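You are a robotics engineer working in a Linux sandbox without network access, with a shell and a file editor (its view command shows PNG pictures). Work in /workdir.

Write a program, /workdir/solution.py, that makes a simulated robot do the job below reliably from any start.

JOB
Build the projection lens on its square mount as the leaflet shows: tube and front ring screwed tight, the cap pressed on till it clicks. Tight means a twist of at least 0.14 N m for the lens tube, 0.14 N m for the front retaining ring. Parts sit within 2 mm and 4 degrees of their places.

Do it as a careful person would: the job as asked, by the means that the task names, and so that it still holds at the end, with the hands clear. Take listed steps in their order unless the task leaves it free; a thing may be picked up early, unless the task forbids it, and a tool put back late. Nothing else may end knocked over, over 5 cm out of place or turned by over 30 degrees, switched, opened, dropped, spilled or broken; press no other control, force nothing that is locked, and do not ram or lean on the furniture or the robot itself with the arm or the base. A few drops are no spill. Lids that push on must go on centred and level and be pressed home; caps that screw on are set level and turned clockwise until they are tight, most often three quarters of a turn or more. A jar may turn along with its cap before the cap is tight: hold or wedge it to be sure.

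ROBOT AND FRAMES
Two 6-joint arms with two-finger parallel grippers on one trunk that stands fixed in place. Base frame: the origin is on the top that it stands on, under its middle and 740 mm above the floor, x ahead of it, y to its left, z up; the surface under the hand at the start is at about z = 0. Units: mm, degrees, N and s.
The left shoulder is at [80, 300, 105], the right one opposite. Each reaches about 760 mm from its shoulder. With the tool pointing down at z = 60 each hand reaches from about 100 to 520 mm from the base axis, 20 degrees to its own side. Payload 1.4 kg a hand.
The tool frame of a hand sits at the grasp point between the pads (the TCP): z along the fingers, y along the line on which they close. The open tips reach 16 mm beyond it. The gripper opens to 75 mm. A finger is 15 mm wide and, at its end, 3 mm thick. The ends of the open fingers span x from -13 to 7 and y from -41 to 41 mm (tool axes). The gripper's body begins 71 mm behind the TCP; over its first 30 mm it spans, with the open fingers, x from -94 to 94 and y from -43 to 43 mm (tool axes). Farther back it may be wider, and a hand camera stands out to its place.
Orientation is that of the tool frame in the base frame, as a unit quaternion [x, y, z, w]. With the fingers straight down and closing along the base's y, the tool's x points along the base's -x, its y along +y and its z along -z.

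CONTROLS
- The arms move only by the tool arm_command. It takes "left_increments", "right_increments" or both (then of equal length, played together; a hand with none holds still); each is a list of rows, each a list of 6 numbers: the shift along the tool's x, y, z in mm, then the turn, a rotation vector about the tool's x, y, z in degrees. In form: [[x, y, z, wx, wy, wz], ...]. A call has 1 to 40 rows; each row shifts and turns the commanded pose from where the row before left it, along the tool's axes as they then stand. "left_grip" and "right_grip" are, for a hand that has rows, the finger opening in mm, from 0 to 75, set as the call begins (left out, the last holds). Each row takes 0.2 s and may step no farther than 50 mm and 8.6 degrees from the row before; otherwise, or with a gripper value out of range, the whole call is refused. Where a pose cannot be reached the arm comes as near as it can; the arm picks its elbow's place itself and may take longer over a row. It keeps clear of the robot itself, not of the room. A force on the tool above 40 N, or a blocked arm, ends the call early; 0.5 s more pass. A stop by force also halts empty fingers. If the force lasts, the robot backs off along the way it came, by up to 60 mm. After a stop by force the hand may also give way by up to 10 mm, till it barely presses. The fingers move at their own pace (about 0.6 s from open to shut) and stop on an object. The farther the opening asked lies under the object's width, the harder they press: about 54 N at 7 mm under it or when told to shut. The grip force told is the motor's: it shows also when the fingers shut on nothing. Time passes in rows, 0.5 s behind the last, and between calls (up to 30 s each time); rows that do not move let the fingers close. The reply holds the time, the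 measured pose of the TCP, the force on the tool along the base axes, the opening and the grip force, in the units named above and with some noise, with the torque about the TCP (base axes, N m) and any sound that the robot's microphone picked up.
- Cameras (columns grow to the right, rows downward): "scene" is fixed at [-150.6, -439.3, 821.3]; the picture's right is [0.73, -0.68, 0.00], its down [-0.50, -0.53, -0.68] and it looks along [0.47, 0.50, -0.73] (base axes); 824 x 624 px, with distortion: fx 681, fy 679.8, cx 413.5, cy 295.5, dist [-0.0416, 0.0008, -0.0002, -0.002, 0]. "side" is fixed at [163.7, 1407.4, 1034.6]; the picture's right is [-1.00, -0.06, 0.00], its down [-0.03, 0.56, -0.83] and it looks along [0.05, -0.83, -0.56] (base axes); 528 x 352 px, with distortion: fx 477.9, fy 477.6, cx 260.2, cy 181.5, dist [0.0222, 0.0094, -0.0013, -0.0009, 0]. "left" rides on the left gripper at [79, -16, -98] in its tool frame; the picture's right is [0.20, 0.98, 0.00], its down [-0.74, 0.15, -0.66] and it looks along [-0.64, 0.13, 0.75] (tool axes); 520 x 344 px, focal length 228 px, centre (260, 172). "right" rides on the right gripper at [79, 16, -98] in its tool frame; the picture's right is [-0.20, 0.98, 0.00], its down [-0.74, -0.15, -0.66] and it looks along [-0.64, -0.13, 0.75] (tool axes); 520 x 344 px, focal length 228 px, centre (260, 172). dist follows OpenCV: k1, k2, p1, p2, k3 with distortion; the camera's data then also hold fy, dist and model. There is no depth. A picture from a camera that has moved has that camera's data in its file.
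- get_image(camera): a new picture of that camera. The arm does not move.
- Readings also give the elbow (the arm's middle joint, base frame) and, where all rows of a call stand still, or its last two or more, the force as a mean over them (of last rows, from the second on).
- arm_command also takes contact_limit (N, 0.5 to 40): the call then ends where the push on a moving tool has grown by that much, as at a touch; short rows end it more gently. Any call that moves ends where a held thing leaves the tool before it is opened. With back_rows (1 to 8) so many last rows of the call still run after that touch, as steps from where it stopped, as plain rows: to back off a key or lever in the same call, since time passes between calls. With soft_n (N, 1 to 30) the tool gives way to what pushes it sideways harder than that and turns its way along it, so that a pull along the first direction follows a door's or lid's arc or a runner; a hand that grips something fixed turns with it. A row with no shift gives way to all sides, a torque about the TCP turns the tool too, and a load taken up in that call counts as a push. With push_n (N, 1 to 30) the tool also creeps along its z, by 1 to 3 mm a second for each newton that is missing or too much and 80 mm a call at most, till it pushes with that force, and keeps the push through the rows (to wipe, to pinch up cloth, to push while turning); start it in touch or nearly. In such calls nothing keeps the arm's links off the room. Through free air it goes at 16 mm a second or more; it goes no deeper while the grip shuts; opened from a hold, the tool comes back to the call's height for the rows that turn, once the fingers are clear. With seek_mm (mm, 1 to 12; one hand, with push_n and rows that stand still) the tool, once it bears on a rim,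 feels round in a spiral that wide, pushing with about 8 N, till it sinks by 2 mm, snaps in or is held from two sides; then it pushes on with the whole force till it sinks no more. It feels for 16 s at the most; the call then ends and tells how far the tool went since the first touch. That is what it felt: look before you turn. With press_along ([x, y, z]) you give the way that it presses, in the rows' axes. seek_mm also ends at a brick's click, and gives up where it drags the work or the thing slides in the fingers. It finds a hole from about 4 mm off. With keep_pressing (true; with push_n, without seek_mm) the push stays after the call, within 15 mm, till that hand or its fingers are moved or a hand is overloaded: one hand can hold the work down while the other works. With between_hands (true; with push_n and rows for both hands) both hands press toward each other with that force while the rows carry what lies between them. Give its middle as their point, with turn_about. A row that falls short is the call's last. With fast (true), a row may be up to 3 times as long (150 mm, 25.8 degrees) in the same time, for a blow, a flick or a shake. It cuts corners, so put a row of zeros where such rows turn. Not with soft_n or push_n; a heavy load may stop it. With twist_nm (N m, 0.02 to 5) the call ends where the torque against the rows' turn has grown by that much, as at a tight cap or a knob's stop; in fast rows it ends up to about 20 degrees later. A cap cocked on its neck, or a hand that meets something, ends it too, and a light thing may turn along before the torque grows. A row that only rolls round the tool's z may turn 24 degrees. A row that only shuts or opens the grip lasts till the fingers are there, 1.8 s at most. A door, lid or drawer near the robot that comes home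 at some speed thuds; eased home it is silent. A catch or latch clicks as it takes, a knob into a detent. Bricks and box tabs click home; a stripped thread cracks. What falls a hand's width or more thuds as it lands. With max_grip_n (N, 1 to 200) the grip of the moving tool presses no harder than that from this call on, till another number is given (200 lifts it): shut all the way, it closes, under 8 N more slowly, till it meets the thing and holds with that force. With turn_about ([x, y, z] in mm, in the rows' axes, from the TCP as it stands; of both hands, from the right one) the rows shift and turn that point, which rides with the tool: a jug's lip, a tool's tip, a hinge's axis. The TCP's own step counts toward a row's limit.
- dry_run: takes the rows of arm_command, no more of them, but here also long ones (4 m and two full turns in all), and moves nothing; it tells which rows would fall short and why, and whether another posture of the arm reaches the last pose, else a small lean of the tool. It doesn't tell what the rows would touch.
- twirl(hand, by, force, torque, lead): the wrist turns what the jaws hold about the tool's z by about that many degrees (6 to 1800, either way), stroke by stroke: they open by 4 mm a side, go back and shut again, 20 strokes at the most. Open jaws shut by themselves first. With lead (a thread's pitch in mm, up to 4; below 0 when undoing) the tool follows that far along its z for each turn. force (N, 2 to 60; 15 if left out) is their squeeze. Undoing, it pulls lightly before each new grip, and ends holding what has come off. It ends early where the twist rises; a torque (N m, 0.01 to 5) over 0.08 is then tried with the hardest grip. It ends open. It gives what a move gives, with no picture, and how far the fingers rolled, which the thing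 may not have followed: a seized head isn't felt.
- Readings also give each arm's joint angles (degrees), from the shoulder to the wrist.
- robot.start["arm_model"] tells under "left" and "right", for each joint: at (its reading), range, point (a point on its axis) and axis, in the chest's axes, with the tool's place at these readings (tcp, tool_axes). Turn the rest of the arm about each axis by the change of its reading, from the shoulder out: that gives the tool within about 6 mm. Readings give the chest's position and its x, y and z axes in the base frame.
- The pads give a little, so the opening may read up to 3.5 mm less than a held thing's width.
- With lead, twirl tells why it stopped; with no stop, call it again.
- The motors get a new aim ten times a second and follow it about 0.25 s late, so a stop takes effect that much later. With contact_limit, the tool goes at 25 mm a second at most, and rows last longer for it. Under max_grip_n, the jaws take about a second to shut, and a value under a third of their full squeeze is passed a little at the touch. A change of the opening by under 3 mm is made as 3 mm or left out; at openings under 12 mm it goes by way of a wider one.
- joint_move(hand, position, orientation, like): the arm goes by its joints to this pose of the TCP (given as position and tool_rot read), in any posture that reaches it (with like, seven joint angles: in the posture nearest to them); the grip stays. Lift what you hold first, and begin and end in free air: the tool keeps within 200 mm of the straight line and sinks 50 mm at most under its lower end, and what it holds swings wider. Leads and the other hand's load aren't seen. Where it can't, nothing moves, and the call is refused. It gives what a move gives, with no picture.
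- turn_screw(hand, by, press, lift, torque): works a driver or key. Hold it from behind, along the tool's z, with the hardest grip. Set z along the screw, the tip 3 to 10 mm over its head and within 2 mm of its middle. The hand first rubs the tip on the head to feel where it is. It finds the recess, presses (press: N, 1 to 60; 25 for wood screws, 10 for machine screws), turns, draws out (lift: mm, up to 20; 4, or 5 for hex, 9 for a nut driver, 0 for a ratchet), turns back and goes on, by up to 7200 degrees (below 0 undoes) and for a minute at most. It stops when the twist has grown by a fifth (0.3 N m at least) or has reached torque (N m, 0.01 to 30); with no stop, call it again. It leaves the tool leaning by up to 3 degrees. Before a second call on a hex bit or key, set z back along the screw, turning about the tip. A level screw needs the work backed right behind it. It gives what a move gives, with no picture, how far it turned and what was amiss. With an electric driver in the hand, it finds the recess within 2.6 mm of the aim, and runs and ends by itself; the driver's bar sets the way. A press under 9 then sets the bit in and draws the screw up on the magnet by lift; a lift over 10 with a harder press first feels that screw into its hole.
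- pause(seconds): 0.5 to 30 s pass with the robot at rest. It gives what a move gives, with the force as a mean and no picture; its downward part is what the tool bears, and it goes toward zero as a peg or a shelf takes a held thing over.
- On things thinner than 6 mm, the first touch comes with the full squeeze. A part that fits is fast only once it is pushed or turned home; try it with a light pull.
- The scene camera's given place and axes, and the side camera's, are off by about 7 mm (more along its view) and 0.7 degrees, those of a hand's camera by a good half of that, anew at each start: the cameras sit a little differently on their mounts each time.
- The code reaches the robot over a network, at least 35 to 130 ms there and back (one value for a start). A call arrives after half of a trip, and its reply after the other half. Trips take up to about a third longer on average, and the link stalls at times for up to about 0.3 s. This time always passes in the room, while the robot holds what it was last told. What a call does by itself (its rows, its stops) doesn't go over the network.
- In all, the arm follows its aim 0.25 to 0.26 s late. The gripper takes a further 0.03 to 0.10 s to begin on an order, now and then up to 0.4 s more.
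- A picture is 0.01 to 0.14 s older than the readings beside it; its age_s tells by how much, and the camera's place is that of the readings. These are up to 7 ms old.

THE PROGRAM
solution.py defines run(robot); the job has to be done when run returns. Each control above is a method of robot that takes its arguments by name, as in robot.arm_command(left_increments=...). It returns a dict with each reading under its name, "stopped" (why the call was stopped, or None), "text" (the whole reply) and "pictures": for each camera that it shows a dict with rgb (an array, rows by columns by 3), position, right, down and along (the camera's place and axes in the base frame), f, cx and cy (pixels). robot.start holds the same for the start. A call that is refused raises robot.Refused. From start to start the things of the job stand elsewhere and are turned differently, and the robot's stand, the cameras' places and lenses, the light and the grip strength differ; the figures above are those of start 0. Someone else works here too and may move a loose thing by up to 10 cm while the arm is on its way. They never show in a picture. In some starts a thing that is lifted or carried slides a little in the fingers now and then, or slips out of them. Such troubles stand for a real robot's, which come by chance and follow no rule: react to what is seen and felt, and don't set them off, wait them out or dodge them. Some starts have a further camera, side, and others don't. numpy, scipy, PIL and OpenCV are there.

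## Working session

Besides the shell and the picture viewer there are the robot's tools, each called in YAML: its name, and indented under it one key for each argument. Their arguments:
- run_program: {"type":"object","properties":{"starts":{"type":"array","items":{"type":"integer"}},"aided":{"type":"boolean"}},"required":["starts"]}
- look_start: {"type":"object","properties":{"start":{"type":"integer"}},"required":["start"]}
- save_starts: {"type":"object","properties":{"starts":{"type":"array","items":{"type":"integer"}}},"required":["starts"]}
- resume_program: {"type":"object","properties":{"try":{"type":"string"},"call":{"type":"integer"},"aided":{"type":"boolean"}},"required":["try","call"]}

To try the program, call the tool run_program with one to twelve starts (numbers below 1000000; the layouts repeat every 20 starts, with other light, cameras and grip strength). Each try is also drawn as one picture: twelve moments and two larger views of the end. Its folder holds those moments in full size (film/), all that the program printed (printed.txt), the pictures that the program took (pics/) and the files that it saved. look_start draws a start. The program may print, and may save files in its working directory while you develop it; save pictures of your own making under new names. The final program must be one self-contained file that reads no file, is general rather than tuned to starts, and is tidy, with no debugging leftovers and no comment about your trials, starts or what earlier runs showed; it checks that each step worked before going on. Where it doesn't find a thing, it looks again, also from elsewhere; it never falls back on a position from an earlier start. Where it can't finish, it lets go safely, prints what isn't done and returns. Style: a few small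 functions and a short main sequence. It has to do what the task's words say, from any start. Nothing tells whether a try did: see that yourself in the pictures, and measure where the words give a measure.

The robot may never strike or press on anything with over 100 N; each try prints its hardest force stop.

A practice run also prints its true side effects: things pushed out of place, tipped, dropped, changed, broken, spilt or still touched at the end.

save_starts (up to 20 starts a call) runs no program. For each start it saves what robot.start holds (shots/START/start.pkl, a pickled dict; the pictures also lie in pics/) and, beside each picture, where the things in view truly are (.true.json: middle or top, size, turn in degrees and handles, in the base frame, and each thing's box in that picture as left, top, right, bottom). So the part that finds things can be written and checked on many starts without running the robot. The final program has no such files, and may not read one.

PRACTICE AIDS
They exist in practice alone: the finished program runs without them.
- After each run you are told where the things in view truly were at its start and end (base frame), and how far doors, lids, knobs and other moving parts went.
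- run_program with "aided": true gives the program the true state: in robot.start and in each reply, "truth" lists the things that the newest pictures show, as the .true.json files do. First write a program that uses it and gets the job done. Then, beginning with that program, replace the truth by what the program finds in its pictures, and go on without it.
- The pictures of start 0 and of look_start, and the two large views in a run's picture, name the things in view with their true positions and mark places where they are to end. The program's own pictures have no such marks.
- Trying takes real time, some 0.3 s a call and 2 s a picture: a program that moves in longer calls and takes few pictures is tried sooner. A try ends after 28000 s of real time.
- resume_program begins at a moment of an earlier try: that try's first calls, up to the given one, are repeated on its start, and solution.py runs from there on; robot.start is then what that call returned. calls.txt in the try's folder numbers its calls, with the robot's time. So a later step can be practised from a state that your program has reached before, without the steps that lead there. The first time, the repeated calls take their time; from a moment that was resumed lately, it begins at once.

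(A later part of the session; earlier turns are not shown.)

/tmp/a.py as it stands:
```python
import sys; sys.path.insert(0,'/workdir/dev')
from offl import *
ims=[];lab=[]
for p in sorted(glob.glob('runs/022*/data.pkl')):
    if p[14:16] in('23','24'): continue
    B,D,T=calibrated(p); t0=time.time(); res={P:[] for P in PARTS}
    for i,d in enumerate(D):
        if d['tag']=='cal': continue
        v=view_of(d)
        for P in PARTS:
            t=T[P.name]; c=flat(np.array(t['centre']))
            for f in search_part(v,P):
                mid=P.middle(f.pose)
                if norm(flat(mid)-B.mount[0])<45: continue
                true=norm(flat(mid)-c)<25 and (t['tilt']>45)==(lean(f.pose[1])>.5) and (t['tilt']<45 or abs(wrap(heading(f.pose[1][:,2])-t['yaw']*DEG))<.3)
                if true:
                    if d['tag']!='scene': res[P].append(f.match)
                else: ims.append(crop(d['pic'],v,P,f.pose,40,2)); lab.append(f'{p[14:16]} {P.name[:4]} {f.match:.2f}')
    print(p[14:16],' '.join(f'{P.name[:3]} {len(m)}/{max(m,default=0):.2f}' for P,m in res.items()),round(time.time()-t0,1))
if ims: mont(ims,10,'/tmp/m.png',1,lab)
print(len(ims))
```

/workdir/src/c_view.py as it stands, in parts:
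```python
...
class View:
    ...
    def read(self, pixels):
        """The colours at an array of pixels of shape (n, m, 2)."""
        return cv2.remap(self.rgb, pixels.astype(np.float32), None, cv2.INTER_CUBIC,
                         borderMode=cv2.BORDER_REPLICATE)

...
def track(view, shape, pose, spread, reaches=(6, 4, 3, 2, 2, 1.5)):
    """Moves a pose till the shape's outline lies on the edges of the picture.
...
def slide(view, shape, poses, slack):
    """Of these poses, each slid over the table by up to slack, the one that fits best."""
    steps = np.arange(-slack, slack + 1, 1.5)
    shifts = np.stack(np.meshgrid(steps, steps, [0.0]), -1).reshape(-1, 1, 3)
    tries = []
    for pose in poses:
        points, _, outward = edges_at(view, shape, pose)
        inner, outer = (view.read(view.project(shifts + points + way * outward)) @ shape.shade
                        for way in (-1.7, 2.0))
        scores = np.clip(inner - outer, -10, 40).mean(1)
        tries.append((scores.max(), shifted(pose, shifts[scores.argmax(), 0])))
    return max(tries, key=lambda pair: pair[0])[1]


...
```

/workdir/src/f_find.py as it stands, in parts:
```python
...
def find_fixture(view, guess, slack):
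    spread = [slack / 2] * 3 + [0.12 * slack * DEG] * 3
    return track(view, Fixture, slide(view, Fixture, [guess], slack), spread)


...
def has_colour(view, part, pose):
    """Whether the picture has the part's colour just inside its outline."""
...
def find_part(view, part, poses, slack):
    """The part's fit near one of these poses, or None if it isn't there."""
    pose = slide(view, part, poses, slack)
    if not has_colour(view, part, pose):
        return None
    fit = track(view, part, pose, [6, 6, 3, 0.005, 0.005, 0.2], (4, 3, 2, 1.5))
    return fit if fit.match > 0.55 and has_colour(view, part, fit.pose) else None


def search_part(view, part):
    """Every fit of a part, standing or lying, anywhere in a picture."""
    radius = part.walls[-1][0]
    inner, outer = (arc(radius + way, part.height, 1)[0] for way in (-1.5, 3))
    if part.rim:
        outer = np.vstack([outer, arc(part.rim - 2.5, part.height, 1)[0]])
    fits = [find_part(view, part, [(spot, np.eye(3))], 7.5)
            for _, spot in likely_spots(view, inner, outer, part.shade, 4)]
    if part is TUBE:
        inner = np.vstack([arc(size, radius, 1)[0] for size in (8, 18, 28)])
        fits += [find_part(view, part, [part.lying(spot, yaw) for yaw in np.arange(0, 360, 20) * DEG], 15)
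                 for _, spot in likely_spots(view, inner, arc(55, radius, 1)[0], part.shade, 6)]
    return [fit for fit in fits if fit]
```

View /tmp/m.png

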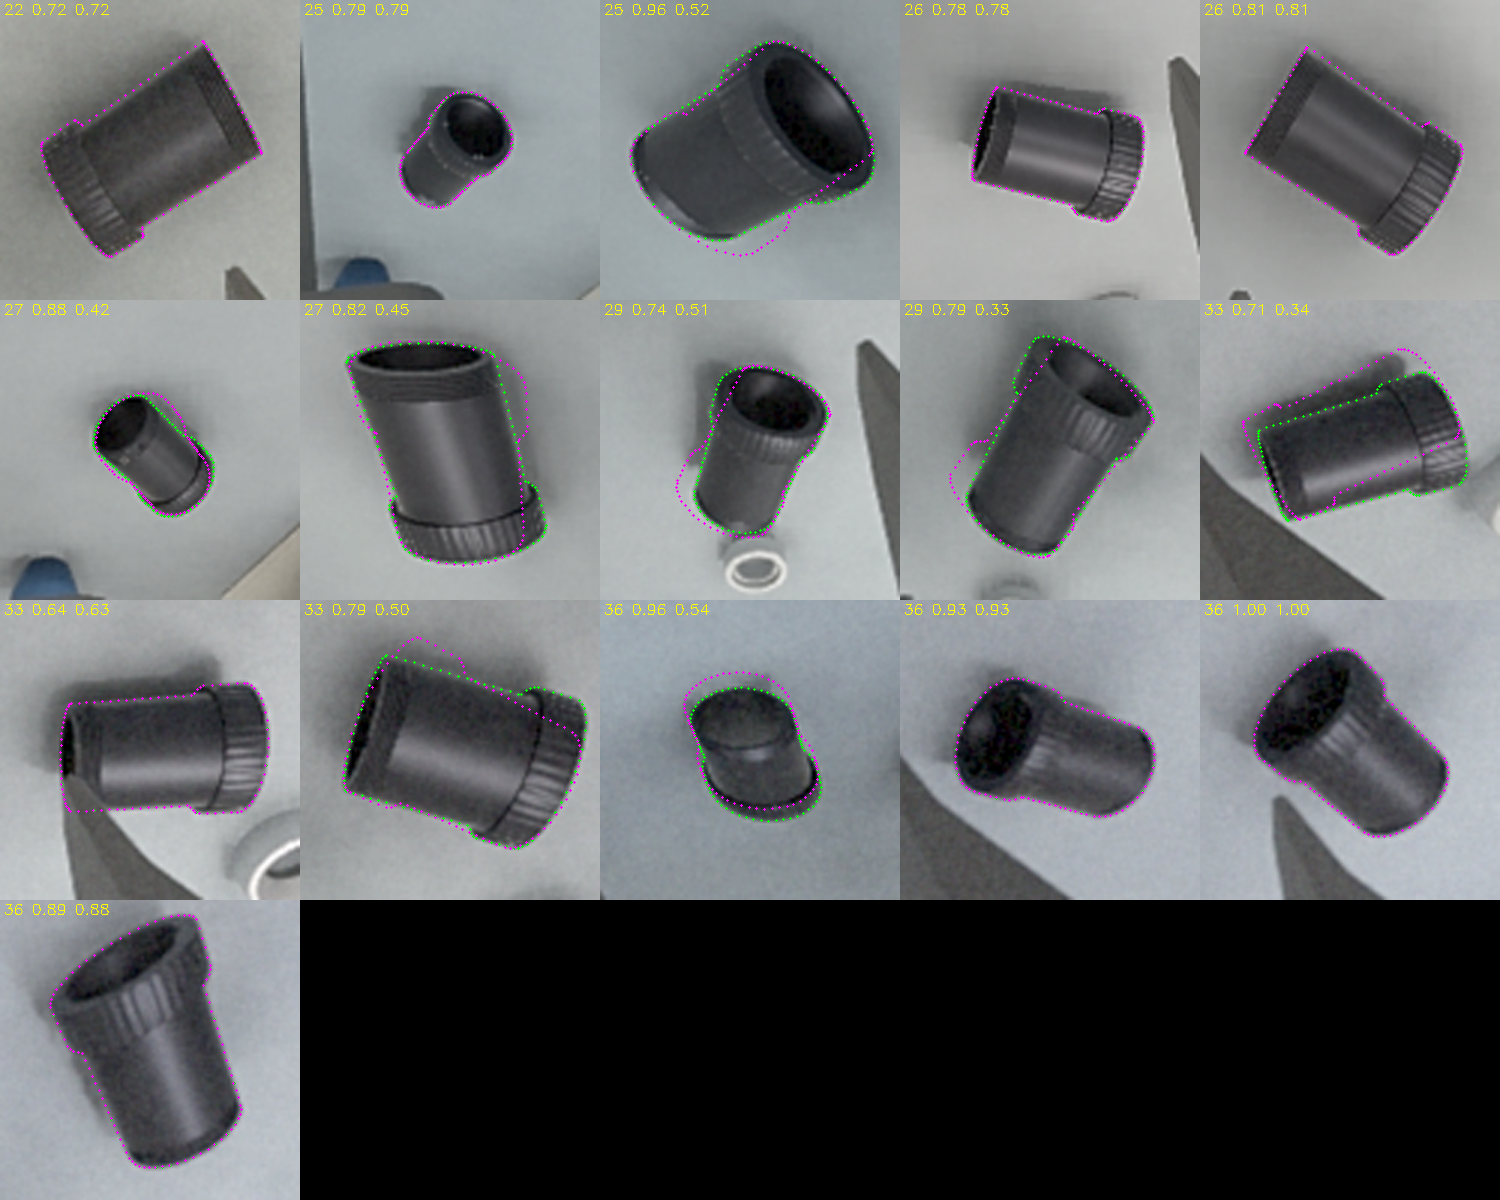

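```bash
cd /workdir; python3 - <<'E'
p='src/c_view.py'; s=open(p).read()
s=s.replace('''    """Of these poses, each slid over the table by up to slack, the one that fits best."""''','''    """These poses, each slid over the table by up to slack to where it fits best; the best first."""''')
s=s.replace('''    return max(tries, key=lambda pair: pair[0])[1]
''','''    return [pose for _, pose in sorted(tries, key=lambda pair: -pair[0])]
''')
open(p,'w').write(s)
p='src/f_find.py'; s=open(p).read()
s=s.replace("slide(view, Fixture, [guess], slack), spread)","slide(view, Fixture, [guess], slack)[0], spread)")
old=s[s.index("    pose = slide(view, part, poses, slack)"):s.index("def search_part")]
new='''    fits = [track(view, part, pose, [6, 6, 3, 0.005, 0.005, 0.2], (6, 4, 3, 2, 1.5))
            for pose in slide(view, part, poses, slack)[:5] if has_colour(view, part, pose)]
    fit = max(fits, key=lambda fit: fit.match, default=None)
    return fit if fit and fit.match > 0.55 and has_colour(view, part, fit.pose) else None


'''
s=s.replace(old,new)
open(p,'w').write(s)
E
python3 /tmp/a.py
```

```text
22 blu 6/1.00 spa 4/0.96 gol 6/1.00 ape 6/1.00 red 5/0.96 len 1/0.72 rib 7/0.97 fro 2/1.00 ora 8/1.00 15.4
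25 blu 5/1.00 spa 6/0.96 gol 4/0.98 ape 8/1.00 red 7/1.00 len 2/0.96 rib 4/0.98 fro 4/1.00 ora 7/1.00 15.6
26 blu 6/1.00 spa 4/0.98 gol 5/1.00 ape 5/1.00 red 7/1.00 len 2/0.81 rib 3/1.00 fro 5/0.88 ora 7/1.00 16.3
27 blu 7/1.00 spa 3/0.92 gol 4/0.98 ape 1/1.00 red 5/1.00 len 2/0.87 rib 4/1.00 fro 4/0.94 ora 5/1.00 16.3
29 blu 8/1.00 spa 4/0.95 gol 6/0.96 ape 5/1.00 red 9/1.00 len 2/0.80 rib 3/1.00 fro 4/1.00 ora 5/0.98 15.8
32 blu 7/1.00 spa 6/0.95 gol 6/1.00 ape 4/1.00 red 5/1.00 len 4/1.00 rib 4/0.92 fro 5/1.00 ora 3/1.00 18.7
33 blu 4/1.00 spa 3/0.92 gol 1/0.80 ape 4/1.00 red 7/1.00 len 4/0.80 rib 4/0.97 fro 5/1.00 ora 7/0.98 15.7
36 blu 8/1.00 spa 5/0.84 gol 3/1.00 ape 2/1.00 red 7/1.00 len 4/1.00 rib 4/0.97 fro 6/1.00 ora 7/1.00 15.4
37 blu 6/1.00 spa 4/0.94 gol 7/0.96 ape 3/1.00 red 6/1.00 len 5/1.00 rib 3/0.98 fro 4/1.00 ora 6/1.00 15.2
39 blu 6/1.00 spa 4/0.97 gol 5/1.00 ape 7/1.00 red 3/0.98 len 2/1.00 rib 6/0.95 fro 5/1.00 ora 6/1.00 15.4
24
```

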